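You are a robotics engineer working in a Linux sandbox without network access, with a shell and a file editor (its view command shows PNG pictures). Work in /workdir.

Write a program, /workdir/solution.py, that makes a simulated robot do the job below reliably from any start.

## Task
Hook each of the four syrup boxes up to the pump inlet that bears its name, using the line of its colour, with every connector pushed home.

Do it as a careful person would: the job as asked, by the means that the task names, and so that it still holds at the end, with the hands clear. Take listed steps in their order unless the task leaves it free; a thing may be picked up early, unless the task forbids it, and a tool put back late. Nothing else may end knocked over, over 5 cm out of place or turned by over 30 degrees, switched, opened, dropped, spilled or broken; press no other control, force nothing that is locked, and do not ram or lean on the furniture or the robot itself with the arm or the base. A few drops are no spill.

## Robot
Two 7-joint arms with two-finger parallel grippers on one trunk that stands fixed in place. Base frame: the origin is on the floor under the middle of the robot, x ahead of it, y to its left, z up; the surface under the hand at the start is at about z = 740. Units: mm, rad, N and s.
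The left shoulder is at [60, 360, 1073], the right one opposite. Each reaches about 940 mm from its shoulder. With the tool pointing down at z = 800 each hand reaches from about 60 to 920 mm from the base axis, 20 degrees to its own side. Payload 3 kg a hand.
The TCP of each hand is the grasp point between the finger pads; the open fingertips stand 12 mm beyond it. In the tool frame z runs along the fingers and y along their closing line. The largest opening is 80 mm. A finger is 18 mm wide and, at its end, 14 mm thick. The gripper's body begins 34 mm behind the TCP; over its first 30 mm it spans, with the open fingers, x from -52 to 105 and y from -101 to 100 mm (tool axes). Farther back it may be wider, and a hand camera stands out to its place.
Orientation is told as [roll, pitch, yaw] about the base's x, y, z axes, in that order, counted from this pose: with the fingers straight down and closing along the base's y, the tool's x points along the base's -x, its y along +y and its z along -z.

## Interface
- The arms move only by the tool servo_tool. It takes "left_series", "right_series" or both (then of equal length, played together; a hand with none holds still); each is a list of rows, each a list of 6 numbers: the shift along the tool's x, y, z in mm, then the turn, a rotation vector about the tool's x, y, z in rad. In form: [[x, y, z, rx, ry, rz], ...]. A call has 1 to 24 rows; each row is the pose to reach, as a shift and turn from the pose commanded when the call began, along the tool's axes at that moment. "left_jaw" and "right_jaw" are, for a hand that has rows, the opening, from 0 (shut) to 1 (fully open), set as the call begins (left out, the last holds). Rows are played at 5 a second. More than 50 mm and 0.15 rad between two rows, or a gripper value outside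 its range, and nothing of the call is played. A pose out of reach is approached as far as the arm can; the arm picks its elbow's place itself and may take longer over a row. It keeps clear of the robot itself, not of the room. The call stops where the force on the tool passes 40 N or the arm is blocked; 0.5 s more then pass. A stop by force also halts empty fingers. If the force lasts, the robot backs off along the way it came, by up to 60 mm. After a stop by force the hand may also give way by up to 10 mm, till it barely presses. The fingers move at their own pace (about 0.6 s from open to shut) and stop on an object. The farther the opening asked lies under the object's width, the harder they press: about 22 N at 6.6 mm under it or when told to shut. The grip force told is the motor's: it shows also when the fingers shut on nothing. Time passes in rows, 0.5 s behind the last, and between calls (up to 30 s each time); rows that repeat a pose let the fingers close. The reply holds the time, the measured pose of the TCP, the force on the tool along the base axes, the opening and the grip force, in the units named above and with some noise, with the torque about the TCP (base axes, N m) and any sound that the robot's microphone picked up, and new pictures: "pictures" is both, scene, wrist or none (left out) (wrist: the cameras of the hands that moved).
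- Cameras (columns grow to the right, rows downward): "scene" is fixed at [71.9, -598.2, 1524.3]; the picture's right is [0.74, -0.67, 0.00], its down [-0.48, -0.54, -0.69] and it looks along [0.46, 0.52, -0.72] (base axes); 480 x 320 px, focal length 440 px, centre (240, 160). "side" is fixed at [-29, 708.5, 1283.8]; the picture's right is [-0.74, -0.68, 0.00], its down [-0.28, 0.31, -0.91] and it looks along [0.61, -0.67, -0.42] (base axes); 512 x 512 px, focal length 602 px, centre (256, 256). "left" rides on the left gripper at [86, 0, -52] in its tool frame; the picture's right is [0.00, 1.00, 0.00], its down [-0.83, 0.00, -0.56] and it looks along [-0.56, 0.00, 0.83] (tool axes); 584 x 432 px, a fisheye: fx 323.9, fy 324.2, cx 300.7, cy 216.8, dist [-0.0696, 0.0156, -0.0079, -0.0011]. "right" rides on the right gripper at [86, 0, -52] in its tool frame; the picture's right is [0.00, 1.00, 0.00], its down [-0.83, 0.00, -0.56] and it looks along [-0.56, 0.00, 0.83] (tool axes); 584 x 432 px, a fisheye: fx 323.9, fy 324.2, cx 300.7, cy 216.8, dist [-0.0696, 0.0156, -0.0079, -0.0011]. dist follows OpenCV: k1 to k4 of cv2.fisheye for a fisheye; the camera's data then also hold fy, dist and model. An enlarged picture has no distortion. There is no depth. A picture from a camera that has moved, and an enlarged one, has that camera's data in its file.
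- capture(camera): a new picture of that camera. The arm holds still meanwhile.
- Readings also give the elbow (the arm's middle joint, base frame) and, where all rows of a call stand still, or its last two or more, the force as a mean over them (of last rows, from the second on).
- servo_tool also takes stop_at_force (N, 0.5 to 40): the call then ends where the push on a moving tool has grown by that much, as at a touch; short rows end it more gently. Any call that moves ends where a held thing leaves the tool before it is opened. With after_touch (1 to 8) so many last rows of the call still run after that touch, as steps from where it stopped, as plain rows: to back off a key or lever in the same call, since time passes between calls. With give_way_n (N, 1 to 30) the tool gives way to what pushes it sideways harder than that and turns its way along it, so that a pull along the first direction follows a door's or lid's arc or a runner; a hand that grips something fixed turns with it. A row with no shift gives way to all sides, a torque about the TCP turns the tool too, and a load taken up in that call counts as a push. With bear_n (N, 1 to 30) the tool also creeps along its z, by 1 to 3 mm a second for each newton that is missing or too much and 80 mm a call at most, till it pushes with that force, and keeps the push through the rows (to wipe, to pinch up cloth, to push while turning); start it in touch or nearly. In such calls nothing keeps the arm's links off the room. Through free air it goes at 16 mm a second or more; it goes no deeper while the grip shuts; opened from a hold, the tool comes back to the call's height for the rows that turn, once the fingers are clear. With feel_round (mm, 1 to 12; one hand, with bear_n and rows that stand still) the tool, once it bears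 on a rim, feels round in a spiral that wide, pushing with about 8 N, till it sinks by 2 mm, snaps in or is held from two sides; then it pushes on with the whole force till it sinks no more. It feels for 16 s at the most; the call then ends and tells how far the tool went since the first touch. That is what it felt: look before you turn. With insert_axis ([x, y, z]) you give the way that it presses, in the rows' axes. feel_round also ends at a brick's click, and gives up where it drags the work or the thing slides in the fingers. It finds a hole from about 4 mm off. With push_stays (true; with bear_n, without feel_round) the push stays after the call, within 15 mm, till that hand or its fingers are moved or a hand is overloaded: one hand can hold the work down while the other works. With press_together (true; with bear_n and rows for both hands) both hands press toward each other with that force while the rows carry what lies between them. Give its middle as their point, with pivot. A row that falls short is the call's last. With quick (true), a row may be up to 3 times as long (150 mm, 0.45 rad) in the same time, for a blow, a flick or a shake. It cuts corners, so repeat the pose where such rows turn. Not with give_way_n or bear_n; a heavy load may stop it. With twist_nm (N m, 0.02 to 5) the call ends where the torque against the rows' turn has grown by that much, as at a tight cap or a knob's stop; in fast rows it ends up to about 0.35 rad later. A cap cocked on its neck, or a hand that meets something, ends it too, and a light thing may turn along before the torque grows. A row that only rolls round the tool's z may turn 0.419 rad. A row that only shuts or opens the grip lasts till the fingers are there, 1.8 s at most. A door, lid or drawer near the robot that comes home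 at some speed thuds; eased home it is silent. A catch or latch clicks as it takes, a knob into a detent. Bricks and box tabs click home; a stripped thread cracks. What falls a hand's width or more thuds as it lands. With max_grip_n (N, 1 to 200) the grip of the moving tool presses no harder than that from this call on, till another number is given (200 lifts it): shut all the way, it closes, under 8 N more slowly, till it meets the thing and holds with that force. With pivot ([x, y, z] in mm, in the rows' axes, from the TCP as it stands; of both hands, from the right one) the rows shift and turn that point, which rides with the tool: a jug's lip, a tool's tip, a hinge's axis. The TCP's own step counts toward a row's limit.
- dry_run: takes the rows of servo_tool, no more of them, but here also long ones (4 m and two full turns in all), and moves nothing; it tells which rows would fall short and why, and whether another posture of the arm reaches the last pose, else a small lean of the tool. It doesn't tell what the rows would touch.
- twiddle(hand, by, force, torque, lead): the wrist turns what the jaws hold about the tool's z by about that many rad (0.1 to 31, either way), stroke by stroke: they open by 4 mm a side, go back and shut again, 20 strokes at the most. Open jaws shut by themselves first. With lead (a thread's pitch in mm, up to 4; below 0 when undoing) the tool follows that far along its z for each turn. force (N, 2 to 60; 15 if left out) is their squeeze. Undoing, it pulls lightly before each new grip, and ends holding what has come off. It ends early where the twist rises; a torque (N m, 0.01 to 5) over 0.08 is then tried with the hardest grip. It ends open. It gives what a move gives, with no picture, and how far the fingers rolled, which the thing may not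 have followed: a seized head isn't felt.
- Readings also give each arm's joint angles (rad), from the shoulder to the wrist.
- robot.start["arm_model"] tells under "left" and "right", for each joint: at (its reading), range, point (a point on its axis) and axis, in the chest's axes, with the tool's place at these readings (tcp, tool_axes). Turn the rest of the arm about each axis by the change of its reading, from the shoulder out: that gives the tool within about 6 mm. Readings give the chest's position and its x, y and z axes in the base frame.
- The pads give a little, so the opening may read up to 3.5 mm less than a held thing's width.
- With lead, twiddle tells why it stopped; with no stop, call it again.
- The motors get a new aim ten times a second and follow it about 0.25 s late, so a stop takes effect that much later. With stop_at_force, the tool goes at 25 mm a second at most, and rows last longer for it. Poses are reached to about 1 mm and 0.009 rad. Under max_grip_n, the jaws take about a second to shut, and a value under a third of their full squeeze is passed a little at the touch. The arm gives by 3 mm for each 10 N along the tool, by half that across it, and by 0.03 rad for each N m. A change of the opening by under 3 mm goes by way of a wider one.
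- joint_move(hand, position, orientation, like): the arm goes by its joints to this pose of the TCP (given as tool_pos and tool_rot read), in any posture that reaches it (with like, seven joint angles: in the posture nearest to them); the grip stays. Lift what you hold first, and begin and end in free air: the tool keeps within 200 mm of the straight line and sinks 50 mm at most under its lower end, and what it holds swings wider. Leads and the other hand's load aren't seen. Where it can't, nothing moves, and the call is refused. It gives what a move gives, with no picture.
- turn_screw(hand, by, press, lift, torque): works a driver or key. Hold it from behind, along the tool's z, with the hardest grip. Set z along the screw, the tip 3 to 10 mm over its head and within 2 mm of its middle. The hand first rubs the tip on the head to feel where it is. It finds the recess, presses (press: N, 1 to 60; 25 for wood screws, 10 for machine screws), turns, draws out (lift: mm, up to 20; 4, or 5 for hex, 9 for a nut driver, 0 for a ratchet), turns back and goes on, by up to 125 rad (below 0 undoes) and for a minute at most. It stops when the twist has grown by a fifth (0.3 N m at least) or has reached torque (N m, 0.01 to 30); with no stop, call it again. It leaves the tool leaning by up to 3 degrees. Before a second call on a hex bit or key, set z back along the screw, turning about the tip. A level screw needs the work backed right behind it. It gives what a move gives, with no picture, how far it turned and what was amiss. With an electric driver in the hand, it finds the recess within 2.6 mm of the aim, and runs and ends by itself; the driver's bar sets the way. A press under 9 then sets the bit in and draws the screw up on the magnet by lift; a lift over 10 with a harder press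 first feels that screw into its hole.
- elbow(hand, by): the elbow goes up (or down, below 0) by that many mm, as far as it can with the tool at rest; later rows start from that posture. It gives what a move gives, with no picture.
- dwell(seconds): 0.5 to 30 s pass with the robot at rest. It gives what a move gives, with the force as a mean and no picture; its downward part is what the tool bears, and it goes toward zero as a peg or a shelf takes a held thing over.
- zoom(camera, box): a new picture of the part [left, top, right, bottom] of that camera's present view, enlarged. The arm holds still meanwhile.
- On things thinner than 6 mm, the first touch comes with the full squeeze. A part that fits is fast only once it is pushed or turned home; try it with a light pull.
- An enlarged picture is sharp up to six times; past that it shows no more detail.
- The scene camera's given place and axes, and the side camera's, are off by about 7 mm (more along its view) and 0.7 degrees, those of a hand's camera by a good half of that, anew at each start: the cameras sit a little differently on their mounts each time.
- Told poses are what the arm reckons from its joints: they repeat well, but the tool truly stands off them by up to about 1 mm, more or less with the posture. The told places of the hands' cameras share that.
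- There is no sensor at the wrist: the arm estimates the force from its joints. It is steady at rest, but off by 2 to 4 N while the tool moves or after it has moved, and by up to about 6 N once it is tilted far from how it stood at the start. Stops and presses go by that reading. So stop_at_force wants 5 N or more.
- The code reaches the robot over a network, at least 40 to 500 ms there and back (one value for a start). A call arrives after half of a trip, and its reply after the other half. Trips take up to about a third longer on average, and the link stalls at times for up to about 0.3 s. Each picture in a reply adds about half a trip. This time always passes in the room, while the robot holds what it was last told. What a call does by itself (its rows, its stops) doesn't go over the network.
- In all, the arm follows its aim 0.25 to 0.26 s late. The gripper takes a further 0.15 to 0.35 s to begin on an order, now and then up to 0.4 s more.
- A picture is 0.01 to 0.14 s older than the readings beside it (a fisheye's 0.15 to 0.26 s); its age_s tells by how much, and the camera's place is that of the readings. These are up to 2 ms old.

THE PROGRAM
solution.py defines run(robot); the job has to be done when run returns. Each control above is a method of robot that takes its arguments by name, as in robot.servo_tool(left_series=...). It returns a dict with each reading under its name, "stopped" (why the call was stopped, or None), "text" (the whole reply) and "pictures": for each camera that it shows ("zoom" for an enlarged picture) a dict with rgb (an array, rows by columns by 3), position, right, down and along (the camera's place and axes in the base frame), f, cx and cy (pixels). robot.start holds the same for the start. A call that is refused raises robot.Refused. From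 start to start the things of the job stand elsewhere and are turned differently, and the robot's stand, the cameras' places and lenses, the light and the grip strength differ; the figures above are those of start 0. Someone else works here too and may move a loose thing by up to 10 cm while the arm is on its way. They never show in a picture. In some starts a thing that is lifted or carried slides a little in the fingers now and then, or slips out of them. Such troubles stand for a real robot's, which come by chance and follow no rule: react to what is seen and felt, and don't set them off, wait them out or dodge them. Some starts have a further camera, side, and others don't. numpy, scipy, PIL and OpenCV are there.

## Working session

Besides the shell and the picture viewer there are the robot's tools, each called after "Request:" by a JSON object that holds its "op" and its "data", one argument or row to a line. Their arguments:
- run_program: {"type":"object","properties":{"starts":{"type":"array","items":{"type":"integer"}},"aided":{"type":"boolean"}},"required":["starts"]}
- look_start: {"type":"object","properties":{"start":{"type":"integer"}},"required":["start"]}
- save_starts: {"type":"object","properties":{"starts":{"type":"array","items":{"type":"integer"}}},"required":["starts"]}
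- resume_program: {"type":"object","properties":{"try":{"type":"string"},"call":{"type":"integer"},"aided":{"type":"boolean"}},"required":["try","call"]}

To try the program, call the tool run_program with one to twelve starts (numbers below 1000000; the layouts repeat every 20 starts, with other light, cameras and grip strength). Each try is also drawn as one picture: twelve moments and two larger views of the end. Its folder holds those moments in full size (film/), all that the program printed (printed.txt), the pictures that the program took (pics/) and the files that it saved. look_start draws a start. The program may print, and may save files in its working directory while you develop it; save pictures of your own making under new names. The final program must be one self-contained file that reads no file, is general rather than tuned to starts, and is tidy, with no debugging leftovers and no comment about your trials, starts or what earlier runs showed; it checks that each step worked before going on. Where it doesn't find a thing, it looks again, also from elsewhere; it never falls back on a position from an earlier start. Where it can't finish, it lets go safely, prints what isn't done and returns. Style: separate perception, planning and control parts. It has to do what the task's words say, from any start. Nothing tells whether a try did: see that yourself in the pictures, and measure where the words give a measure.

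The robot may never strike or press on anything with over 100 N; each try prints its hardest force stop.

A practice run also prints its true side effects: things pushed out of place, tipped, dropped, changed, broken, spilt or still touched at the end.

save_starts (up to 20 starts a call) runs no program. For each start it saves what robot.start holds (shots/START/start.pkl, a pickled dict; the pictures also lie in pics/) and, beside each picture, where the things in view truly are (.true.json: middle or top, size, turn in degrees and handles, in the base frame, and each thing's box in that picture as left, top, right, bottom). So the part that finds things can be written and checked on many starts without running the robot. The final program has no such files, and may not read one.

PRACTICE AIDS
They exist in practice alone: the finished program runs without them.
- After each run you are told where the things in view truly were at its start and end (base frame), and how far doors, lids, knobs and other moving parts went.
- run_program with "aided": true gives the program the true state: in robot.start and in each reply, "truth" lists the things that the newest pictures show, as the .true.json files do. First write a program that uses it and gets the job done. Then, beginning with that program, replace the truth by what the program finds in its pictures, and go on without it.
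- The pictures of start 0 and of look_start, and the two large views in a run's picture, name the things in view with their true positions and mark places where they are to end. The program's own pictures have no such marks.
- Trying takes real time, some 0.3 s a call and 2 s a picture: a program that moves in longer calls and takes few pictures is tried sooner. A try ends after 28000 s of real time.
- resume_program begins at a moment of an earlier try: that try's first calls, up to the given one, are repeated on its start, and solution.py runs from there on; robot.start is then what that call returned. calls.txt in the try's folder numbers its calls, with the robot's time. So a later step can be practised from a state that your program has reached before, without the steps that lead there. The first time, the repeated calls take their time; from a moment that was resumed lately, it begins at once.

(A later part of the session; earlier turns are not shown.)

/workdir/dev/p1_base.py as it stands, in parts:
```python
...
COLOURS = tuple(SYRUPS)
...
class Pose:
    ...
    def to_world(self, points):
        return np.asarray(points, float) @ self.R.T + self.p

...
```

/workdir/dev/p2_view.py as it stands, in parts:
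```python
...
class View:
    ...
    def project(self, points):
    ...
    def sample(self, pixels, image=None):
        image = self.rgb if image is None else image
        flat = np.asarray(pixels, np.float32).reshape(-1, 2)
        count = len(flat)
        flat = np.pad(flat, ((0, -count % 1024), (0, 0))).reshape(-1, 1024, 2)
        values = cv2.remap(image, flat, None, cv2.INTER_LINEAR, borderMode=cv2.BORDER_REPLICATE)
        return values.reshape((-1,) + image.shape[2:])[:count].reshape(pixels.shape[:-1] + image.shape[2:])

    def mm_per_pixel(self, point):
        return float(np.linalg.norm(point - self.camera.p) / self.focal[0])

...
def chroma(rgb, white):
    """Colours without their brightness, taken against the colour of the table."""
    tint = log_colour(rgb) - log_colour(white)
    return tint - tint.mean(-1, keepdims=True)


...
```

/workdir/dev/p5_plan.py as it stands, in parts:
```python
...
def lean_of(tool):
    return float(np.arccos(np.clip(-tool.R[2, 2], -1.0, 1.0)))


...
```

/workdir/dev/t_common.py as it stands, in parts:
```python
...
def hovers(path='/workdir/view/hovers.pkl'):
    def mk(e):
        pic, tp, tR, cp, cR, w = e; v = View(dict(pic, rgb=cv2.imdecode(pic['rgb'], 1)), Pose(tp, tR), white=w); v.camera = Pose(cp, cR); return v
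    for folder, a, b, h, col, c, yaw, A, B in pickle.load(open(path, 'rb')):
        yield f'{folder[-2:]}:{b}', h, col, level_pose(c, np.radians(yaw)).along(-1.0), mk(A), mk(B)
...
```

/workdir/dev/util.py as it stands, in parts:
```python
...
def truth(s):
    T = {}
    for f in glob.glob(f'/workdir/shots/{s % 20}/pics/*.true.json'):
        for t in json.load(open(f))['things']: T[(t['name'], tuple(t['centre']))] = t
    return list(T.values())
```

```bash
cd /workdir && cat dev/x_dev.py dev/build.sh dev/t_common.py dev/mkhover.py
```

```text
# ---- dev logging (not part of the final program) ----
import pickle as _pk, traceback as _tb, time as _time
np.set_printoptions(precision=1, suppress=True, linewidth=200)
_LOG = []; _LINES = []; _T = [0.0]
def _fmt(x):
    if isinstance(x, Pose): return 'P(%.1f %.1f %.1f y%.1f p%.1f r%.0f)' % (*x.p, np.degrees(x.yaw), np.degrees(x.pitch), np.degrees(np.arctan2(x.R[2, 1], x.R[2, 2])))
    if isinstance(x, (Connector, Plug, Shift, Nudge, Drag)): return type(x).__name__ + '(' + ' '.join(_fmt(v) for v in vars(x).values()) + ')'
    if isinstance(x, Port): return x.kind + ':' + x.colour
    if isinstance(x, Ring): return 'Ring(%s s%.2f)' % (_fmt(x.pose), x.support)
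    if isinstance(x, Hand): return x.name
    if isinstance(x, Scene): return 'Scene(' + '; '.join('%s %.0f %.0f y%.0f' % (c.colour, *c.pose.p[:2], np.degrees(c.pose.yaw)) for c in x.loose) + ')'
    if isinstance(x, (tuple, list)): return '[' + ' '.join(_fmt(v) for v in x[:8]) + ']'
    if isinstance(x, View): return 'view'
    if isinstance(x, float): return '%.2f' % x
    return str(x)[:80]
def _note(*a): _LINES.append('%3d ' % len(_LOG) + ' '.join(str(x) for x in a))
def _true(rep):
    try:
        pic = rep['pictures']['zoom']; out = []
        for t in rep.get('truth') or []:
            if 'connector' in t['name']:
                c = np.array(t['centre']); d = c - pic['position']; z = d @ pic['along']
                u, v = pic['cx'] + pic['f'] * (d @ pic['right']) / z, pic['cy'] + pic['f'] * (d @ pic['down']) / z
                out.append((np.hypot(u - 292, v - 292), 'TRUE %s %s y%.0f' % (t['name'].split()[0], c, np.degrees(wrap(np.radians(t['yaw'] + 90))))))
        return min(out)[1] if out else ''
    except Exception as e: return repr(e) + str(rep.get('truth'))[:200]
class _Proxy:
    def __init__(s, r): s.r = r; s.start = r.start; s.Refused = r.Refused
    def __getattr__(s, name):
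        def f(**kw):
            rep = getattr(s.r, name)(**kw)
            _LOG.append((name, kw, {k: ({c: {a: b for a, b in p.items() if a != 'rgb'} for c, p in v.items()} if k == 'pictures' else v) for k, v in rep.items()}))
            h = 'left' if 'left_series' in kw or kw.get('hand') == 'left' else 'right'
            if name == 'dry_run': _note('  dry', h, rep['text'][:230])
            elif h + '_tool_pos' in rep:
                _note('  %s %s t%.0f n%d' % (name[:5], h[0], rep['time'], len(kw.get(h + '_series', []))), {k: (round(v, 2) if isinstance(v, float) else v) for k, v in kw.items() if 'series' not in k and k not in ('like', 'position', 'orientation', 'insert_axis')} or '', 'p', np.array(rep[h + '_tool_pos']), 'r', np.degrees(rep[h + '_tool_rot']), 'F', np.array(rep[h + '_contact_force']), 'w', rep[h + '_grip_width'], ('HEARD ' + str(rep['heard'])) if rep.get('heard') else '', ('STOP ' + rep['stopped'][:110]) if rep['stopped'] else '')
            else: _note('  ' + name, kw, _true(rep) if name == 'zoom' else '')
            return rep
        return f
def _trace(owner, name, show=lambda a: ''):
    f = getattr(owner, name) if owner else globals()[name]
    def g(*a, **k):
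        try: r = f(*a, **k)
        except Setback as e: _note(name, 'SETBACK', e); raise
        _note(name, show(a), '->', _fmt(r)); return r
    setattr(owner, name, g) if owner else globals().__setitem__(name, g)
for _o, _n in ((Job, 'choose'), (Observer, 'scene'), (Job, 'plug'), (Job, 'shift'), (Job, 'nudge'), (Job, 'drag'), (Job, 'hover'), (Job, 'take_by_collar'), (Observer, 'gap'), (None, 'find_again')): _trace(_o, _n)
_trace(None, 'fit_mount')
_ph = Job.push_home
def _push_home(hand, seated, grasp): _note('push_home', _fmt(seated), 'tool', _fmt(seated @ grasp)); return _ph(hand, seated, grasp)
Job.push_home = staticmethod(_push_home)
_sv = Observer.survey
def _survey(s):
    r = _sv(s); _note('ports', '; '.join(_fmt(k) + ' ' + _fmt(v) for k, v in s.ports.items())); return r
Observer.survey = _survey
_fb = Observer.find_box
def _find_box(s, hand, port):
    old = s.ports[port]; r = _fb(s, hand, port); _note('find_box', _fmt(port), _fmt(old), '->', _fmt(s.ports[port])); return r
Observer.find_box = _find_box
_HANDS = []
_hi = Hand.__init__
def _hand_init(s, *a): _hi(s, *a); _HANDS.append(s)
Hand.__init__ = _hand_init
_run = run
def run(robot):
    t0 = _time.time()
    try: _run(_Proxy(robot))
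    except Exception:
        _note(_tb.format_exc()); print(_tb.format_exc()[-900:])
    finally:
        _note('real %.0f s, cpu %.0f s' % (_time.time() - t0, _time.process_time()))
        if True:
            _pk.dump(({k: v for k, v in robot.start.items() if k != 'pictures'}, _LOG, {h.name: (h.mount, h.white) for h in _HANDS}), open('log.pkl', 'wb')); open('trace.txt', 'w').write('\n'.join(_LINES) + '\n')
#!/bin/sh
# build.sh [final]
cd /workdir/dev
if [ "$1" = final ]; then cat p[0-9]*.py > ../solution.py; else cat p[0-9]*.py x_dev.py > ../solution.py; fi
python3 -c "import ast;ast.parse(open('../solution.py').read())"
import pickle, glob, time, sys, json, re
src = ''.join(open(f).read() for f in sorted(glob.glob('/workdir/dev/p[0-9]*.py')))
exec(compile(src, 'all', 'exec'), globals())
import util
np.set_printoptions(precision=2, suppress=True, linewidth=170)
def tool_of(rep, h): return Pose(np.array(rep[h + '_tool_pos'], float), Rotation.from_euler('xyz', rep[h + '_tool_rot']).as_matrix() @ TOOL_DOWN)
def true_ports(s):
    out = {}
    for t in util.truth(s):
        if 'box' in t['name']:
            y = np.radians(t['yaw'] + 90); out[t['name'].split()[0]] = (np.array(t['centre']) - 85 * heading(y), np.degrees(y))
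    return out
def survey_views(s, run='006'):
    st = pickle.load(open(f'/workdir/shots/{s}/start.pkl', 'rb'))
    rel = {h: View(st['pictures'][h], tool_of(st, h)).told.inverse() @ tool_of(st, h) for h in HANDS}
    out = []
    for h, rep, pic in pickle.load(open(f'/workdir/runs/{run}_start{s}/log.pkl', 'rb')):
        if pic.get('model') == 'fisheye': tool = View(pic, Pose(np.zeros(3), np.eye(3))).told @ rel[h]
        out.append((h, View(pic, tool)))
    return out
def run_views(folder):
    """{call number: (hand, View)} with the mounts fitted in that run."""
    from PIL import Image
    folder = '/workdir/runs/' + folder
    data = pickle.load(open(folder + '/log.pkl', 'rb')); start, log = data[:2]
    cal = data[2] if len(data) > 2 else None
    files = sorted((f for f in glob.glob(folder + '/pics/*.png') if not f.split('/')[-1].startswith('000')), key=lambda f: int(f.split('/')[-1].split('_')[0]))
    out, rd, k = {}, dict(start), 0
    for i, (n, kw, rep) in enumerate(log):
        rd.update(rep)
        for cam, pic in rep.get('pictures', {}).items():
            h = kw.get('camera', cam)
            pic = dict(pic, rgb=np.array(Image.open(files[k]).convert('RGB'))); k += 1
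            if h in HANDS: out[i + 1] = (h, View(pic, tool_of(rd, h), *(cal[h] if cal else ())))
    return out
def overlay(view, poses, path=None, scale=1):
    im = cv2.resize(view.rgb.astype(np.uint8), None, fx=scale, fy=scale).copy()
    for pose, col in poses:
        pts, nrm = outline_of(view, pose)
        for u, v in (outline_pixels(view, pose, pts, nrm) + 0.5) * scale - 0.5: cv2.circle(im, (int(round(u)), int(round(v))), 1, col, -1)
    if path: cv2.imwrite(path, im[..., ::-1])
    return im
def folder_views(folder, s):
    """[(file number, hand, kind, View)] from a run's pics alone; mounts fitted from its first 8 pictures."""
    st = pickle.load(open(f'/workdir/shots/{s % 20}/start.pkl', 'rb'))
    rel = {h: View(st['pictures'][h], tool_of(st, h)).told.inverse() @ tool_of(st, h) for h in HANDS}
    files = sorted((f for f in glob.glob(f'/workdir/runs/{folder}/pics/*.png') if not f.split('/')[-1].startswith('000')), key=lambda f: int(f.split('/')[-1].split('_')[0]))
    out = []; last = {}
    for f in files:
        n, kind = f.split('/')[-1][:-4].split('_'); pic = util.load(f)
        if kind in HANDS: h = kind
        else: h = min(last, key=lambda k: np.linalg.norm(last[k] - pic['position'])) if min(np.linalg.norm(last[k] - pic['position']) for k in last) < 2 else h
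        if kind in HANDS: last[h] = pic['position']
        out.append((int(n), h, kind, View(pic, View(pic, Pose(np.zeros(3), np.eye(3))).told @ rel[h])))
    for h in HANDS:
        vs = [v for n, hh, k, v in out[:8] if hh == h]
        table = vs[0].project(grid_of(np.arange(350.0, 470, 5), np.arange(-250.0, 250, 5) + vs[0].camera.p[1], TABLE_Z))
        white = np.median(vs[0].sample(table).reshape(-1, 3), 0)
        for v in vs: v.white = white
        m = fit_mount(sum((sight_ports(v) for v in vs), []))
        for n, hh, k, v in out:
            if hh == h: v.white = white; v.camera = v.mounted(m)
    return out
def hovers(path='/workdir/view/hovers.pkl'):
    def mk(e):
        pic, tp, tR, cp, cR, w = e; v = View(dict(pic, rgb=cv2.imdecode(pic['rgb'], 1)), Pose(tp, tR), white=w); v.camera = Pose(cp, cR); return v
    for folder, a, b, h, col, c, yaw, A, B in pickle.load(open(path, 'rb')):
        yield f'{folder[-2:]}:{b}', h, col, level_pose(c, np.radians(yaw)).along(-1.0), mk(A), mk(B)
def crop(v, poses, centre, mm=32, size=240, label='', gamma=0.65):
    import copy
    p = v.project(centre).astype(int); r = int(mm / v.mm_per_pixel(centre)); w = copy.copy(v); w.rgb = 255 * (v.rgb / 255) ** gamma
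    im = np.pad(overlay(w, poses), ((400, 400), (400, 400), (0, 0)))
    im = cv2.resize(im[p[1] + 400 - r:p[1] + 400 + r, p[0] + 400 - r:p[0] + 400 + r], (size, size), interpolation=cv2.INTER_AREA)
    cv2.putText(im, label, (3, 14), 0, 0.45, (0, 0, 255), 1); return im
def sheet(ims, cols, path='/workdir/view/a.png'):
    ims = ims + [ims[0] * 0] * (-len(ims) % cols)
    cv2.imwrite(path, np.vstack([np.hstack(ims[k:k + cols]) for k in range(0, len(ims), cols)])[..., ::-1])
"""collects (above, close, colour, truth) of aided runs into view/hovers.pkl"""
import sys; sys.path.insert(0,'/workdir/dev')
from t_common import *
out=[]
for folder in sys.argv[1:]:
    V=run_views(folder); log=pickle.load(open(f'/workdir/runs/{folder}/log.pkl','rb'))[1]
    lines=open(f'/workdir/runs/{folder}/trace.txt').read().split('\n'); last=None; seen=[]
    for l in lines:
        m=re.match(r' *(\d+) find_again  -> Connector\((\w+) P\((\S+) (\S+) \S+ y(\S+)',l)
        if m: last=m
        m=re.match(r' *(\d+) hover  -> P',l)
        if m and last:
            a,b=int(last[1]),int(m[1]); col=last[2]; r=np.array([float(last[3]),float(last[4]),751])
            T=[t for t in log[b-1][2].get('truth',[]) if t['name']==col+' connector']
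            if not T: continue
            t=min(T,key=lambda t:np.linalg.norm(np.array(t['centre'])-r))
            if any(np.linalg.norm(np.array(t['centre'])-p)<6 and c==col and abs(wrap(facing(V[b][1].tool)-f))<0.5 for p,c,f in seen): continue
            seen.append((np.array(t['centre']),col,facing(V[b][1].tool)))
            pk=lambda v:(dict(v.picture,rgb=cv2.imencode('.png',v.picture['rgb'])[1]),v.tool.p,v.tool.R,v.camera.p,v.camera.R,v.white)
            out.append((folder,a,b,V[b][0],col,t['centre'],t['yaw']+90,pk(V[a][1]),pk(V[b][1])))
pickle.dump(out,open('/workdir/view/hovers.pkl','wb')); print(len(out))
```

```bash
cd /workdir && ls runs | tail -8; for s in 11 0 2 8; do echo "=== $s"; grep -E "SETBACK|gap|choose" runs/013_start$s/trace.txt | cut -c1-170 | awk '{print}' | grep -vE "^ *[0-9]+ (hover|take_by_collar) SETBACK" | sed -E 's/Connector\(//; s/P\([^)]*\) [-0-9.]+\)\]//' | cut -c1-120 | head -70; done
```

```text
010_start0
010_start11
011_start11
012_start11
013_start0
013_start11
013_start2
013_start8
=== 11
 31 choose  -> [right Plug(pump:red red P(399.6 -165.3 751.0 y-93.0 p0.0 r0)) 
 54 gap  -> 1.23
 60 choose  -> [left Plug(pump:orange orange P(315.0 284.5 751.0 y90.0 p0.0 r0)) 
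 76 plug SETBACK the fingers missed the orange connector's collar
 82 choose  -> [left Shift(pump:brown brown P(501.0 416.5 751.0 y84.0 p0.0 r0)) P(-0.0 3.0 17.2 y90.0 p-10.0 r180) P(473
102 choose  -> [left Plug(pump:brown brown P(475.0 392.5 751.0 y72.0 p0.0 r0)) 
125 gap  -> 2.05
131 choose  -> [right Shift(pump:green green P(475.4 -338.3 751.0 y-93.0 p0.0 r0)) P(-0.0 -3.0 17.2 y-90.0 p-10.0 r180) 
151 choose  -> [right Plug(pump:green green P(438.4 -362.3 751.0 y-96.0 p0.0 r0)) 
169 plug SETBACK the port is not where it was
175 choose  -> [right Plug(pump:green green P(426.4 -379.3 751.0 y-96.0 p0.0 r0)) 
197 gap  -> 1.05
206 choose  -> [right Shift(pump:orange orange P(313.8 285.4 751.0 y90.0 p0.0 r0)) P(-0.0 6.0 16.4 y90.0 p-20.0 r180) P(
209 shift SETBACK the right hand fell short
216 choose  -> [left Drag(pump:orange orange P(313.8 285.4 751.0 y93.0 p0.0 r0)) P(316.2 244.2 753.5 y91.5 p0.0 r180) P(
234 choose  -> [right Shift(pump:orange orange P(313.8 228.4 751.0 y93.0 p0.0 r0)) P(-0.0 6.0 16.4 y90.0 p-20.0 r180) P(
255 choose  -> [left Plug(pump:orange orange P(381.8 227.4 751.0 y87.0 p0.0 r0)) 
272 plug SETBACK the fingers missed the orange connector's collar
278 choose  -> [left Plug(pump:orange orange P(393.8 226.4 751.0 y81.0 p0.0 r0)) 
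292 plug SETBACK the fingers missed the orange connector's collar
298 choose  -> [left Shift(pump:orange orange P(403.8 224.4 751.0 y75.0 p0.0 r0)) P(-0.0 3.0 17.2 y90.0 p-10.0 r180) P(4
308 shift SETBACK the fingers missed the orange connector
315 choose  -> [left Drag(pump:orange orange P(403.8 224.4 751.0 y75.0 p0.0 r0)) P(388.8 167.3 753.5 y-110.8 p0.0 r180) 
331 choose  -> [left Plug(pump:orange orange P(324.8 175.4 751.0 y75.0 p0.0 r0)) 
345 plug SETBACK the fingers missed the orange connector's collar
351 choose  -> [left Plug(pump:orange orange P(322.8 180.4 751.0 y69.0 p0.0 r0)) 
369 plug SETBACK the fingers missed the orange connector's collar
375 choose  -> [left Plug(box:red red P(455.8 459.4 751.0 y63.0 p0.0 r0)) 
390 plug SETBACK the fingers missed the red connector's collar
396 choose  -> [left Shift(box:red red P(452.8 464.4 751.0 y63.0 p0.0 r0)) P(-0.0 3.0 17.2 y90.0 p-10.0 r180) P(466.8 43
415 choose  -> [left Plug(box:red red P(469.8 437.4 751.0 y57.0 p0.0 r0)) 
429 plug SETBACK the fingers missed the red connector's collar
435 choose  -> [left Shift(box:red red P(467.8 441.4 751.0 y57.0 p0.0 r0)) P(-0.0 3.0 17.2 y90.0 p-10.0 r180) P(481.8 46
454 choose  -> [left Plug(box:red red P(485.8 468.4 751.0 y57.0 p0.0 r0)) 
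469 plug SETBACK the fingers missed the red connector's collar
475 choose  -> [left Shift(box:red red P(485.8 471.4 751.0 y57.0 p0.0 r0)) P(-0.0 3.0 17.2 y90.0 p-10.0 r180) P(443.8 47
495 choose  -> [left Plug(box:red red P(447.8 471.4 751.0 y57.0 p0.0 r0)) 
512 plug SETBACK the fingers missed the red connector's collar
518 choose  -> [left Shift(box:red red P(451.8 476.4 751.0 y60.0 p0.0 r0)) P(-0.0 3.0 17.2 y90.0 p-10.0 r180) P(479.8 44
537 choose  -> [left Plug(box:red red P(484.8 448.4 751.0 y54.0 p0.0 r0)) 
551 plug SETBACK the fingers missed the red connector's collar
557 choose  -> [left Shift(box:red red P(482.8 453.4 751.0 y54.0 p0.0 r0)) P(-0.0 3.0 17.2 y90.0 p-10.0 r180) P(440.8 48
582 choose  -> [right Shift(box:brown brown P(441.8 -205.6 751.0 y-57.0 p0.0 r0)) P(-0.0 -3.0 17.2 y-90.0 p-10.0 r180) P
601 choose  -> [right Plug(box:orange orange P(341.8 -374.6 751.0 y-81.0 p0.0 r0)) 
615 plug SETBACK the fingers missed the orange connector's collar
633 choose  -> [right Plug(box:brown brown P(442.8 -262.6 751.0 y-57.0 p0.0 r0)) 
659 gap  -> 0.81
665 choose  -> [left Plug(box:red red P(436.8 465.4 751.0 y69.0 p0.0 r0)) 
679 plug SETBACK the fingers missed the red connector's collar
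691 choose  -> [left Drag(box:green green P(558.8 252.4 751.0 y45.0 p0.0 r0)) P(489.6 189.6 753.5 y-140.8 p0.0 r180) P(4
707 choose  -> [left Plug(box:green green P(480.8 215.4 751.0 y33.0 p0.0 r0)) 
730 gap  -> 2.17
736 choose  -> [left Plug(box:red red P(425.8 434.4 751.0 y69.0 p0.0 r0)) 
759 gap  -> 1.46
771 choose  -> [right Drag(box:orange orange P(351.8 -378.6 751.0 y-69.0 p0.0 r0)) P(330.6 -323.4 753.5 y114.0 p0.0 r180
794 choose  -> [right Plug(box:orange orange P(339.8 -333.6 751.0 y-60.0 p0.0 r0)) 
798 plug SETBACK the right hand fell short
811 choose  -> [right Drag(box:orange orange P(339.8 -333.6 751.0 y-60.0 p0.0 r0)) P(310.8 -282.9 753.5 y123.1 p0.0 r180
826 choose  -> [right Plug(box:orange orange P(349.8 -290.6 751.0 y-48.0 p0.0 r0)) 
840 plug SETBACK the fingers missed the orange connector's collar
852 choose  -> [right Drag(box:orange orange P(349.8 -295.6 751.0 y-45.0 p0.0 r0)) P(310.7 -253.1 753.5 y135.4 p0.0 r180
869 choose  -> [right Plug(box:orange orange P(356.8 -260.6 751.0 y-39.0 p0.0 r0)) 
884 plug SETBACK the fingers missed the orange connector's collar
890 choose  -> [right Shift(box:orange orange P(357.8 -264.6 751.0 y-36.0 p0.0 r0)) P(-0.0 -3.0 17.2 y-90.0 p-10.0 r180)
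=== 0
 31 choose  -> [right Plug(pump:green green P(572.5 -185.1 751.0 y-90.0 p0.0 r0)) 
 56 gap  -> 1.68
 62 choose  -> [left Plug(pump:orange orange P(382.1 191.5 751.0 y102.0 p0.0 r0)) 
 76 plug SETBACK the fingers missed the orange connector's collar
 82 choose  -> [right Shift(pump:red red P(545.1 -231.5 751.0 y-81.0 p0.0 r0)) P(-0.0 -3.0 17.2 y-90.0 p-10.0 r180) P(50
 92 shift SETBACK the fingers missed the red connector
 99 choose  -> [left Shift(pump:brown brown P(493.1 219.5 751.0 y93.0 p0.0 r0)) P(-0.0 3.0 17.2 y90.0 p-10.0 r180) P(507
118 choose  -> [left Plug(pump:brown brown P(509.1 232.5 751.0 y93.0 p0.0 r0)) 
142 gap  -> 3.35
149 choose  -> [right Plug(pump:red red P(543.3 -223.4 751.0 y-63.0 p0.0 r0)) 
172 gap  -> 2.92
179 choose  -> [left Shift(pump:orange orange P(381.4 192.2 751.0 y102.0 p0.0 r0)) P(-0.0 3.0 17.2 y90.0 p-10.0 r180) P(
200 choose  -> [left Plug(pump:orange orange P(398.4 205.2 751.0 y84.0 p0.0 r0)) 
214 plug SETBACK the fingers missed the orange connector's collar
220 choose  -> [left Shift(pump:orange orange P(406.4 204.2 751.0 y84.0 p0.0 r0)) P(-0.0 3.0 17.2 y90.0 p-10.0 r180) P(3
239 choose  -> [left Shift(pump:orange orange P(394.4 216.2 751.0 y84.0 p0.0 r0)) P(-0.0 3.0 17.2 y90.0 p-10.0 r180) P(4
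258 choose  -> [left Plug(pump:orange orange P(412.4 228.2 751.0 y66.0 p0.0 r0)) 
282 gap  -> 2.45
288 choose  -> [right Plug(box:orange orange P(470.0 -333.8 751.0 y-72.0 p0.0 r0)) 
305 plug SETBACK the fingers missed the orange connector's collar
311 choose  -> [left Shift(box:green green P(602.0 384.2 751.0 y87.0 p0.0 r0)) P(-0.0 3.0 17.2 y90.0 p-10.0 r180) P(546.
330 choose  -> [left Plug(box:green green P(547.0 370.2 751.0 y84.0 p0.0 r0)) 
353 gap  -> 1.71
359 choose  -> [left Plug(box:red red P(462.0 357.2 751.0 y84.0 p0.0 r0)) 
381 gap  -> 0.51
387 choose  -> [right Shift(box:orange orange P(471.0 -333.8 751.0 y-69.0 p0.0 r0)) P(-0.0 -3.0 17.2 y-90.0 p-10.0 r180)
406 choose  -> [right Plug(box:orange orange P(461.0 -320.8 751.0 y-69.0 p0.0 r0)) 
420 plug SETBACK the fingers missed the orange connector's collar
426 choose  -> [right Shift(box:orange orange P(459.0 -322.8 751.0 y-66.0 p0.0 r0)) P(-0.0 -3.0 17.2 y-90.0 p-10.0 r180)
445 choose  -> [right Plug(box:orange orange P(449.0 -337.8 751.0 y-66.0 p0.0 r0)) 
461 plug SETBACK the fingers missed the orange connector's collar
467 choose  -> [right Shift(box:orange orange P(450.0 -338.8 751.0 y-69.0 p0.0 r0)) P(-0.0 -3.0 17.2 y-90.0 p-10.0 r180)
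488 choose  -> [right Shift(box:orange orange P(469.0 -324.8 751.0 y-69.0 p0.0 r0)) P(-0.0 -3.0 17.2 y-90.0 p-10.0 r180)
508 choose  -> [right Shift(box:orange orange P(459.0 -339.8 751.0 y-69.0 p0.0 r0)) P(-0.0 -3.0 17.2 y-90.0 p-10.0 r180)
527 choose  -> [right Plug(box:brown brown P(533.0 -356.8 751.0 y-60.0 p0.0 r0)) 
550 gap  -> 1.50
556 choose  -> [right Plug(box:orange orange P(449.0 -327.8 751.0 y-69.0 p0.0 r0)) 
570 plug SETBACK the fingers missed the orange connector's collar
576 choose  -> [right Plug(box:orange orange P(449.0 -327.8 751.0 y-66.0 p0.0 r0)) 
591 plug SETBACK the fingers missed the orange connector's collar
597 choose  -> [right Plug(box:orange orange P(449.0 -328.8 751.0 y-66.0 p0.0 r0)) 
611 plug SETBACK the fingers missed the orange connector's collar
616 choose  -> [None None]
632 choose  -> [None None]
643 choose  -> [None None]
669 choose  -> [None None]
=== 2
 31 choose  -> [right Plug(pump:green green P(408.7 -398.3 751.0 y-99.0 p0.0 r0)) 
 53 gap  -> 1.73
 59 choose  -> [left Plug(pump:brown brown P(430.9 136.6 751.0 y93.0 p0.0 r0)) 
 83 gap  -> 0.30
 89 choose  -> [left Plug(pump:orange orange P(422.4 329.6 751.0 y78.0 p0.0 r0)) 
106 plug SETBACK the fingers missed the orange connector's collar
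112 choose  -> [right Plug(pump:red red P(366.4 -390.4 751.0 y-90.0 p0.0 r0)) 
138 plug SETBACK the connector didn't click home
144 choose  -> [right Plug(pump:red red P(379.7 -405.8 751.0 y-87.0 p0.0 r0)) 
170 gap  -> 1.68
176 choose  -> [left Shift(pump:orange orange P(421.7 330.3 751.0 y78.0 p0.0 r0)) P(-0.0 3.0 17.2 y90.0 p-10.0 r180) P(4
195 choose  -> [left Plug(pump:orange orange P(439.7 343.3 751.0 y78.0 p0.0 r0)) 
210 plug SETBACK the fingers missed the orange connector's collar
216 choose  -> [left Shift(pump:orange orange P(440.7 343.3 751.0 y75.0 p0.0 r0)) P(-0.0 3.0 17.2 y90.0 p-10.0 r180) P(4
237 choose  -> [left Plug(pump:orange orange P(415.7 357.3 751.0 y93.0 p0.0 r0)) 
251 plug SETBACK the fingers missed the orange connector's collar
257 choose  -> [left Shift(pump:orange orange P(412.7 358.3 751.0 y90.0 p0.0 r0)) P(-0.0 3.0 17.2 y90.0 p-10.0 r180) P(4
277 choose  -> [left Plug(pump:orange orange P(429.7 372.3 751.0 y87.0 p0.0 r0)) 
293 plug SETBACK the fingers missed the orange connector's collar
299 choose  -> [left Shift(pump:orange orange P(429.7 371.3 751.0 y87.0 p0.0 r0)) P(-0.0 3.0 17.2 y90.0 p-10.0 r180) P(4
318 choose  -> [left Plug(pump:orange orange P(419.7 386.3 751.0 y87.0 p0.0 r0)) 
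333 plug SETBACK the fingers missed the orange connector's collar
339 choose  -> [left Shift(pump:orange orange P(418.7 386.3 751.0 y87.0 p0.0 r0)) P(-0.0 3.0 17.2 y90.0 p-10.0 r180) P(4
359 choose  -> [left Plug(pump:orange orange P(436.7 372.3 751.0 y87.0 p0.0 r0)) 
375 plug SETBACK the fingers missed the orange connector's collar
381 choose  -> [right Plug(box:brown brown P(477.7 -472.7 751.0 y-66.0 p0.0 r0)) 
406 gap  -> 0.87
412 choose  -> [left Plug(box:red red P(355.7 215.3 751.0 y51.0 p0.0 r0)) 
437 gap  -> 1.58
445 choose  -> [left Shift(box:green green P(508.7 223.3 751.0 y102.0 p0.0 r0)) P(-0.0 8.2 15.5 y90.0 p-28.0 r180) P(340
457 shift SETBACK the left hand fell short
483 choose  -> [right Shift(box:green green P(355.7 244.3 751.0 y111.0 p0.0 r0)) P(-0.0 8.2 15.5 y90.0 p-28.0 r180) P(32
486 shift SETBACK the right hand fell short
502 choose  -> [right Shift(box:orange orange P(320.7 -193.7 751.0 y-102.0 p0.0 r0)) P(-0.0 -3.0 17.2 y-90.0 p-10.0 r180
512 shift SETBACK the fingers missed the orange connector
521 choose  -> [left Plug(box:green green P(355.7 245.3 751.0 y111.0 p0.0 r0)) 
547 gap  -> 2.21
553 choose  -> [right Plug(box:orange orange P(320.7 -194.7 751.0 y-102.0 p0.0 r0)) 
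567 plug SETBACK the fingers missed the orange connector's collar
573 choose  -> [right Drag(box:orange orange P(319.7 -195.7 751.0 y-99.0 p0.0 r0)) P(328.8 -139.0 753.5 y-97.8 p0.0 r180
588 choose  -> [left Plug(pump:orange orange P(443.7 421.3 751.0 y96.0 p0.0 r0)) 
603 plug SETBACK the fingers missed the orange connector's collar
609 choose  -> [left Plug(pump:orange orange P(441.7 423.3 751.0 y96.0 p0.0 r0)) 
623 plug SETBACK the fingers missed the orange connector's collar
629 choose  -> [right Plug(box:orange orange P(309.7 -133.7 751.0 y-99.0 p0.0 r0)) 
643 plug SETBACK the fingers missed the orange connector's collar
649 choose  -> [right Shift(box:orange orange P(309.7 -135.7 751.0 y-99.0 p0.0 r0)) P(-0.0 -3.0 17.2 y-90.0 p-10.0 r180)
659 shift SETBACK the fingers missed the orange connector
666 choose  -> [right Drag(box:orange orange P(309.7 -135.7 751.0 y-99.0 p0.0 r0)) P(320.0 -77.5 753.5 y-101.2 p0.0 r180
681 choose  -> [left Plug(pump:orange orange P(452.7 462.3 751.0 y105.0 p0.0 r0)) 
697 plug SETBACK the fingers missed the orange connector's collar
703 choose  -> [left Plug(pump:orange orange P(463.7 462.3 751.0 y105.0 p0.0 r0)) 
717 plug SETBACK the fingers missed the orange connector's collar
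723 choose  -> [left Plug(box:orange orange P(304.7 -73.7 751.0 y-102.0 p0.0 r0)) 
739 plug SETBACK the fingers missed the orange connector's collar
745 choose  -> [right Shift(box:orange orange P(305.7 -74.7 751.0 y-102.0 p0.0 r0)) P(-0.0 -3.0 17.2 y-90.0 p-10.0 r180)
764 choose  -> [right Plug(box:orange orange P(336.7 -128.7 751.0 y-123.0 p0.0 r0)) 
778 plug SETBACK the fingers missed the orange connector's collar
784 choose  -> [right Plug(box:orange orange P(336.7 -131.7 751.0 y-117.0 p0.0 r0)) 
798 plug SETBACK the fingers missed the orange connector's collar
804 choose  -> [right Plug(box:orange orange P(341.7 -134.7 751.0 y-108.0 p0.0 r0)) 
818 plug SETBACK the fingers missed the orange connector's collar
824 choose  -> [right Plug(box:orange orange P(344.7 -138.7 751.0 y-105.0 p0.0 r0)) 
841 plug SETBACK the fingers missed the orange connector's collar
847 choose  -> [right Plug(box:orange orange P(344.7 -137.7 751.0 y-102.0 p0.0 r0)) 
862 plug SETBACK the fingers missed the orange connector's collar
867 choose  -> [None None]
874 choose  -> [right Plug(box:orange orange P(351.7 -134.7 751.0 y-93.0 p0.0 r0)) 
876 plug SETBACK the orange connector lies otherwise than it seemed to
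883 choose  -> [None None]
=== 8
 31 choose  -> [left Plug(pump:brown brown P(455.8 312.6 751.0 y105.0 p0.0 r0)) 
 54 gap  -> 1.34
 60 choose  -> [left Plug(pump:orange orange P(423.9 129.4 751.0 y102.0 p0.0 r0)) 
 75 plug SETBACK the fingers missed the orange connector's collar
 81 choose  -> [right Plug(pump:red red P(371.9 -361.6 751.0 y-93.0 p0.0 r0)) 
104 plug SETBACK the connector didn't click home
110 choose  -> [right Shift(pump:green green P(592.9 -363.3 751.0 y-87.0 p0.0 r0)) P(-0.0 -8.2 15.5 y-90.0 p-28.0 r180) 
129 choose  -> [right Shift(pump:green green P(506.9 -318.3 751.0 y-84.0 p0.0 r0)) P(-0.0 -3.0 17.2 y-90.0 p-10.0 r180) 
148 choose  -> [right Shift(pump:green green P(504.9 -299.3 751.0 y-75.0 p0.0 r0)) P(-0.0 -3.0 17.2 y-90.0 p-10.0 r180) 
167 choose  -> [right Shift(pump:green green P(516.9 -294.3 751.0 y-66.0 p0.0 r0)) P(-0.0 -3.0 17.2 y-90.0 p-10.0 r180) 
187 choose  -> [right Plug(pump:green green P(517.9 -328.3 751.0 y-60.0 p0.0 r0)) 
211 gap  -> 1.62
217 choose  -> [left Shift(pump:orange orange P(424.9 129.1 751.0 y93.0 p0.0 r0)) P(-0.0 3.0 17.2 y90.0 p-10.0 r180) P(4
236 choose  -> [left Plug(pump:orange orange P(442.9 140.1 751.0 y90.0 p0.0 r0)) 
252 plug SETBACK the fingers missed the orange connector's collar
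258 choose  -> [left Plug(pump:orange orange P(455.9 140.1 751.0 y84.0 p0.0 r0)) 
273 plug SETBACK the fingers missed the orange connector's collar
279 choose  -> [left Shift(pump:orange orange P(455.9 141.1 751.0 y81.0 p0.0 r0)) P(-0.0 3.0 17.2 y90.0 p-10.0 r180) P(4
290 shift SETBACK the fingers missed the orange connector
297 choose  -> [right Shift(pump:red red P(379.9 -376.9 751.0 y-90.0 p0.0 r0)) P(-0.0 -3.0 17.2 y-90.0 p-10.0 r180) P(40
316 choose  -> [right Plug(pump:red red P(409.9 -308.9 751.0 y-84.0 p0.0 r0)) 
331 plug SETBACK the fingers missed the red connector's collar
337 choose  -> [right Shift(pump:red red P(411.9 -312.9 751.0 y-81.0 p0.0 r0)) P(-0.0 -3.0 17.2 y-90.0 p-10.0 r180) P(41
356 choose  -> [right Plug(pump:red red P(413.9 -284.9 751.0 y-78.0 p0.0 r0)) 
380 gap  -> 1.01
386 choose  -> [left Drag(pump:orange orange P(455.0 141.1 751.0 y81.0 p0.0 r0)) P(448.7 83.0 753.5 y-102.3 p0.0 r180) P
401 choose  -> [left Plug(pump:orange orange P(379.0 99.1 751.0 y93.0 p0.0 r0)) 
415 plug SETBACK the fingers missed the orange connector's collar
421 choose  -> [left Shift(pump:orange orange P(378.0 100.1 751.0 y93.0 p0.0 r0)) P(-0.0 3.0 17.2 y90.0 p-10.0 r180) P(4
441 choose  -> [left Plug(pump:orange orange P(408.0 84.1 751.0 y90.0 p0.0 r0)) 
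457 plug SETBACK the fingers missed the orange connector's collar
463 choose  -> [left Shift(pump:orange orange P(420.0 84.1 751.0 y81.0 p0.0 r0)) P(-0.0 3.0 17.2 y90.0 p-10.0 r180) P(39
475 shift SETBACK the fingers missed the orange connector
482 choose  -> [left Plug(pump:orange orange P(420.0 83.1 751.0 y81.0 p0.0 r0)) 
496 plug SETBACK the fingers missed the orange connector's collar
502 choose  -> [left Plug(pump:orange orange P(420.0 84.1 751.0 y81.0 p0.0 r0)) 
516 plug SETBACK the fingers missed the orange connector's collar
522 choose  -> [right Plug(box:brown brown P(515.0 -393.9 751.0 y-12.0 p0.0 r0)) 
528 plug SETBACK the right hand fell short
535 choose  -> [right Plug(box:orange orange P(454.0 -497.9 751.0 y-90.0 p0.0 r0)) 
550 plug SETBACK the fingers missed the orange connector's collar
556 choose  -> [left Plug(box:red red P(407.0 261.1 751.0 y45.0 p0.0 r0)) 
580 gap  -> 1.33
586 choose  -> [left Plug(pump:orange orange P(453.0 87.1 751.0 y69.0 p0.0 r0)) 
601 plug SETBACK the fingers missed the orange connector's collar
607 choose  -> [left Plug(pump:orange orange P(465.0 91.1 751.0 y66.0 p0.0 r0)) 
621 plug SETBACK the fingers missed the orange connector's collar
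627 choose  -> [left Plug(pump:orange orange P(469.0 95.1 751.0 y63.0 p0.0 r0)) 
635 plug SETBACK the left hand was stopped in row 3 (left hand): the force on the tool changed by as much as was asked
642 choose  -> [right Plug(box:orange orange P(461.0 -484.9 751.0 y-87.0 p0.0 r0)) 
657 plug SETBACK the fingers missed the orange connector's collar
663 choose  -> [left Shift(box:green green P(569.0 246.1 751.0 y57.0 p0.0 r0)) P(-3.3 9.0 14.7 y110.0 p-33.0 r180) P(541
682 choose  -> [left Shift(box:green green P(554.0 229.1 751.0 y60.0 p0.0 r0)) P(-0.0 8.2 15.5 y90.0 p-28.0 r180) P(526.
703 choose  -> [left Shift(box:green green P(535.0 245.1 751.0 y66.0 p0.0 r0)) P(-0.0 3.0 17.2 y90.0 p-10.0 r180) P(521.
724 choose  -> [left Shift(box:green green P(525.0 262.1 751.0 y66.0 p0.0 r0)) P(-0.0 3.0 17.2 y90.0 p-10.0 r180) P(511.
743 choose  -> [left Shift(box:green green P(520.0 237.1 751.0 y75.0 p0.0 r0)) P(-0.0 3.0 17.2 y90.0 p-10.0 r180) P(492.
762 choose  -> [left Plug(pump:orange orange P(455.0 99.1 751.0 y78.0 p0.0 r0)) 
779 plug SETBACK the fingers missed the orange connector's collar
785 choose  -> [right Shift(box:brown brown P(513.0 -395.9 751.0 y-21.0 p0.0 r0)) P(-0.0 -3.0 17.2 y-90.0 p-10.0 r180) P
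804 choose  -> [right Plug(box:brown brown P(529.0 -381.9 751.0 y-21.0 p0.0 r0)) 
829 gap  -> 1.78
835 choose  -> [right Shift(box:orange orange P(459.0 -483.9 751.0 y-78.0 p0.0 r0)) P(-0.0 -3.0 17.2 y-90.0 p-10.0 r180)
854 choose  -> [right Shift(box:orange orange P(448.0 -498.9 751.0 y-78.0 p0.0 r0)) P(-0.0 -3.0 17.2 y-90.0 p-10.0 r180)
```

```bash
cd /workdir && cat > dev/t22.py <<'EOF'
import sys; sys.path.insert(0,'/workdir/dev')
from t_common import *
H=list(hovers())
print(len(H))
rows=[]
for name,h,col,T,A,B in H:
    rows.append((name,h[0],col,round(T.p[2],1),round(A.mm_per_pixel(T.p),3),round(B.mm_per_pixel(T.p),3),round(np.degrees(lean_of(B.tool)))))
from collections import Counter
print(Counter(r[2] for r in rows)); print(Counter(r[3] for r in rows)); print(rows[:5])
# profiles across the side edge for orange/red/brown/green in slanting view
import itertools
for colour in COLOURS:
    for name,h,col,T,A,B in [x for x in H if x[2]==colour and x[3].p[2]<751.5][::9][:3]:
        for v in (A,B):
            # profile across the body (y) at height of centre
            ys=np.arange(-20,20.1,1.0)
            pts=T.to_world(np.c_[np.zeros_like(ys),ys,np.full_like(ys,3.0)])
            c=chroma(v.sample(v.project(pts),v.smoothed),v.white)
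            print(name,col,'A' if v is A else 'B',' '.join('%3d'%(100*x) for x in np.linalg.norm(c,axis=1)))
EOF
python3 dev/t22.py
```

```text
122
Counter({'orange': 64, 'red': 25, 'green': 20, 'brown': 13})
Counter({np.float64(751.0): 116, np.float64(752.0): 5, np.float64(755.0): 1})
[('11:36', 'r', 'red', np.float64(751.0), 0.349, 0.157, 23), ('11:65', 'l', 'orange', np.float64(751.0), 0.349, 0.153, 23), ('11:87', 'l', 'brown', np.float64(751.0), 0.348, 0.159, 10), ('11:107', 'l', 'brown', np.float64(751.0), 0.35, 0.155, 23), ('11:136', 'r', 'green', np.float64(751.0), 0.348, 0.162, 10)]
11:136 green A   1   0   0   0   0   1   0   1   0   2  15  25  63  81  84  66  39  38  40  40  40  40  40  40  40  40  41  41  42  46  70  86  79  22   1   1   1   1   1   1   0
11:136 green B  11  11  11  15  23  76  94  95  91  88  88  87  85  78  74  77  83  89  91  93  88  80  84  83  86  85  85  90  93  92  93  91  89  84  84  81  20   0   0   0   0
t8:115 green A   1   1   1   1   1   1   1   6  18  31  65  75  76  61  45  49  50  49  50  50  50  49  49  48  48  48  47  50  69  86  81  28   3   2   2   2   2   3   3   2   2
t8:115 green B  72  79  81  81  82  83  85  86  87  85  86  85  84  79  76  76  77  77  71  55  46  57  75  85  83  83  84  85  85  85  86  85  85  84  84  84  83  61   9   1   2
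t8:748 green A   4   2   3   3   3   3   3   4   3  13  68  84  80  58  50  48  49  50  49  46  45  45  43  42  43  42  38  59  89  86  78  45  24  17   5   1   0   1   1   0   1
t8:748 green B   1   1   1   1   1   2  52  86  81  81  82  80  79  79  79  79  78  78  81  80  80  79  60  52  62  88  86  86  82 101  95  91  94  95  95  85  91  85  72  15   9
11:87 brown A   3   2   3   3   3   3   3   3   4   4  35  91  81  55  37  40  42  43  45  42  41  42  42  40  39  40  29  23  54  78  83  62  22  17  11   2   1   1   1   0   1
11:87 brown B   2   2   2   2   3   3  25  86  74  77  78  71  68  66  68  67  70  68  69  68  68  66  66  26  25  53  54  58  65  64  56  56  59  67  59  60  63  63  55  33  13
t8:36 brown A   0   0   1   1   1   0   1   1   2   1   7  53  77  77  45  19  15  15  16  17  17  16  15  14  15  14  14  13  24  65  82  77  20   0   0   0   0   1   0   0   1
t8:36 brown B   2   2   3   4   3   3   3   3   5   5  11  42  70  68  65  51  52  45  49  53  47  46  45  48  45  43  44  48  49  61  66  52  28   5   5   5   5   4   5   5   4
11:36 red A   0   0   0   0   0   0   2  20 102 143 137  95  57  52  52  51  50  51  51  51  50  51  51  51  51  72 124 157 153  45   3   1   1   1   1   1   0   0   0   0   0
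11:36 red B   2   2   3   3   3   4   4  47  88  39  48  93  96  93  94  95  95  94  95  98 100  98  98 100 101 121 150 149  90  14   3   3   3   2   2   2   2   2   2   2   2
11:542 red A   0   0   1   1   1   0   1   1   1   1   8  67 147 159 116  77  71  70  70  72  72  74  76  76  75  74  75  73  63  77 146 155  87  22   7   3   1   1   0   1   1
11:542 red B   3   3   3   3   3   3   3   4   3   4  16  88 144 149 152 149 146 144 153 140 152 144 136 146 137 133 144 143 133 130 126 125  63  10   5   5   5   5   5   5   5
t8:86 red A   2   2   2   2   2   2   1   1   1   0   7  55 119 118 103  68  45  43  42  42  41  41  41  40  40  39  39  38  43  77 127 138  79   9   1   1   1   2   2   2   2
t8:86 red B   0   0   0   0   0   0   1   1   0   0   4  71  66  20  50  85  85  87  86  87  87  87  87  87  88  88  88  88  89 113 137 130  72   8   1   0   0   1   0   0   0
11:65 orange A   0   1   0   0   0   0   0   1   1   2   3  27 125 221 208 118  71  65  66  67  66  67  67  67  68  68  69  70  71  98 180 215 182  71  12   2   1   1   1   1   2
11:65 orange B   2   2   3   3   2   2   2   3   3   3   3  29 129 197 220 204 195 183 182 179 190 190 178 173 178 172 172 164 171 161 190 186 157  97  10   5   5   4   5   4   5
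t0:205 orange A   0   0   0   0   0   0   0   0   1  11  80 188 213 141  80  70  71  72  72  73  73  74  74  75  76  77  77  90 156 228 208 108  29   3   1   0   0   0   0   1   1
t0:205 orange B   1   1   1   1   1   1   1   1   1   5  92 199 232 165  87  75  76  75  75  75  75  75  76  75  75  75  76  77  95 184 191 119  26   3   3   2   3   3   3   3   3
t0:472 orange A   3   3   4   4   5   6   7   7  20  58  79 150 189 181 151 103  97 110 111 110 105 101  99  99 100  96  93  92  90 130 212 192  70   9   3   2   2   2   2   2   1
t0:472 orange B  11  11  15  63 160 165 161 167 157 164 161 164 174 183 182 168 167 134  81  60 107 158 162 165 167 166 169 171 173 178 172 177 178 184 238 138   9   2   2   2   2
```

```bash
cd /workdir && cat > dev/t23.py <<'EOF'
import sys; sys.path.insert(0,'/workdir/dev')
from t_common import *
for s in range(20):
    T=[t for t in util.truth(s) if 'connector' in t['name']]
    print(s,len(T),[(t['name'].split()[0],[round(x) for x in t['centre']],t.get('size')) for t in T if t['centre'][2]>751.5])
print(T[0])
EOF
python3 dev/t23.py; cat dev/util.py
```

```text
0 8 [('red', [542, -232, 755], [22.0, 22.0, 58.0])]
1 8 []
2 8 []
3 8 []
4 8 []
5 8 []
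6 8 [('red', [385, -176, 754], [22.0, 22.0, 58.0]), ('brown', [418, -254, 756], [22.0, 22.0, 58.0])]
7 8 []
8 8 []
9 8 []
10 8 []
11 8 []
12 8 [('brown', [407, 154, 755], [22.0, 22.0, 58.0])]
13 8 []
14 8 []
15 8 []
16 8 []
17 8 []
18 8 []
19 8 []
{'name': 'orange connector', 'centre': [276.0, 120.0, 751.0], 'size': [22.0, 22.0, 58.0], 'yaw': 3.0, 'tilt': 90, 'foot_top_z': [740.0, 762.0], 'box': [222, -112, 270, -94]}
import json, numpy as np, cv2
from PIL import Image
def load(path):
    path = path.replace('.png','').replace('.json','')
    c = json.load(open(path + '.json'))
    for k in ('position','right','down','along','dist'):
        if k in c: c[k] = np.array(c[k], float)
    c['rgb'] = np.array(Image.open(path + '.png').convert('RGB'))
    return c
def ray(c, u, v):
    x = (np.asarray(u, float) - c['cx']) / c['f']; y = (np.asarray(v, float) - c['cy']) / c.get('fy', c['f'])
    if c.get('model') == 'fisheye':
        td = np.hypot(x, y) + 1e-9; t = td.copy(); k = c['dist']
        for _ in range(10):
            t2 = t * t; t = td / (1 + t2 * (k[0] + t2 * (k[1] + t2 * (k[2] + t2 * k[3]))))
        x, y, z = np.sin(t) * x / td, np.sin(t) * y / td, np.cos(t)
    else: z = np.ones_like(x)
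    d = x[..., None] * c['right'] + y[..., None] * c['down'] + z[..., None] * c['along']
    return d / np.linalg.norm(d, axis=-1, keepdims=True)
def hit(c, u, v, p, n):
    d = ray(c, u, v); n = np.array(n, float)
    return c['position'] + d * (((np.array(p, float) - c['position']) @ n) / (d @ n))[..., None]
import glob
def truth(s):
    T = {}
    for f in glob.glob(f'/workdir/shots/{s % 20}/pics/*.true.json'):
        for t in json.load(open(f))['things']: T[(t['name'], tuple(t['centre']))] = t
    return list(T.values())
```

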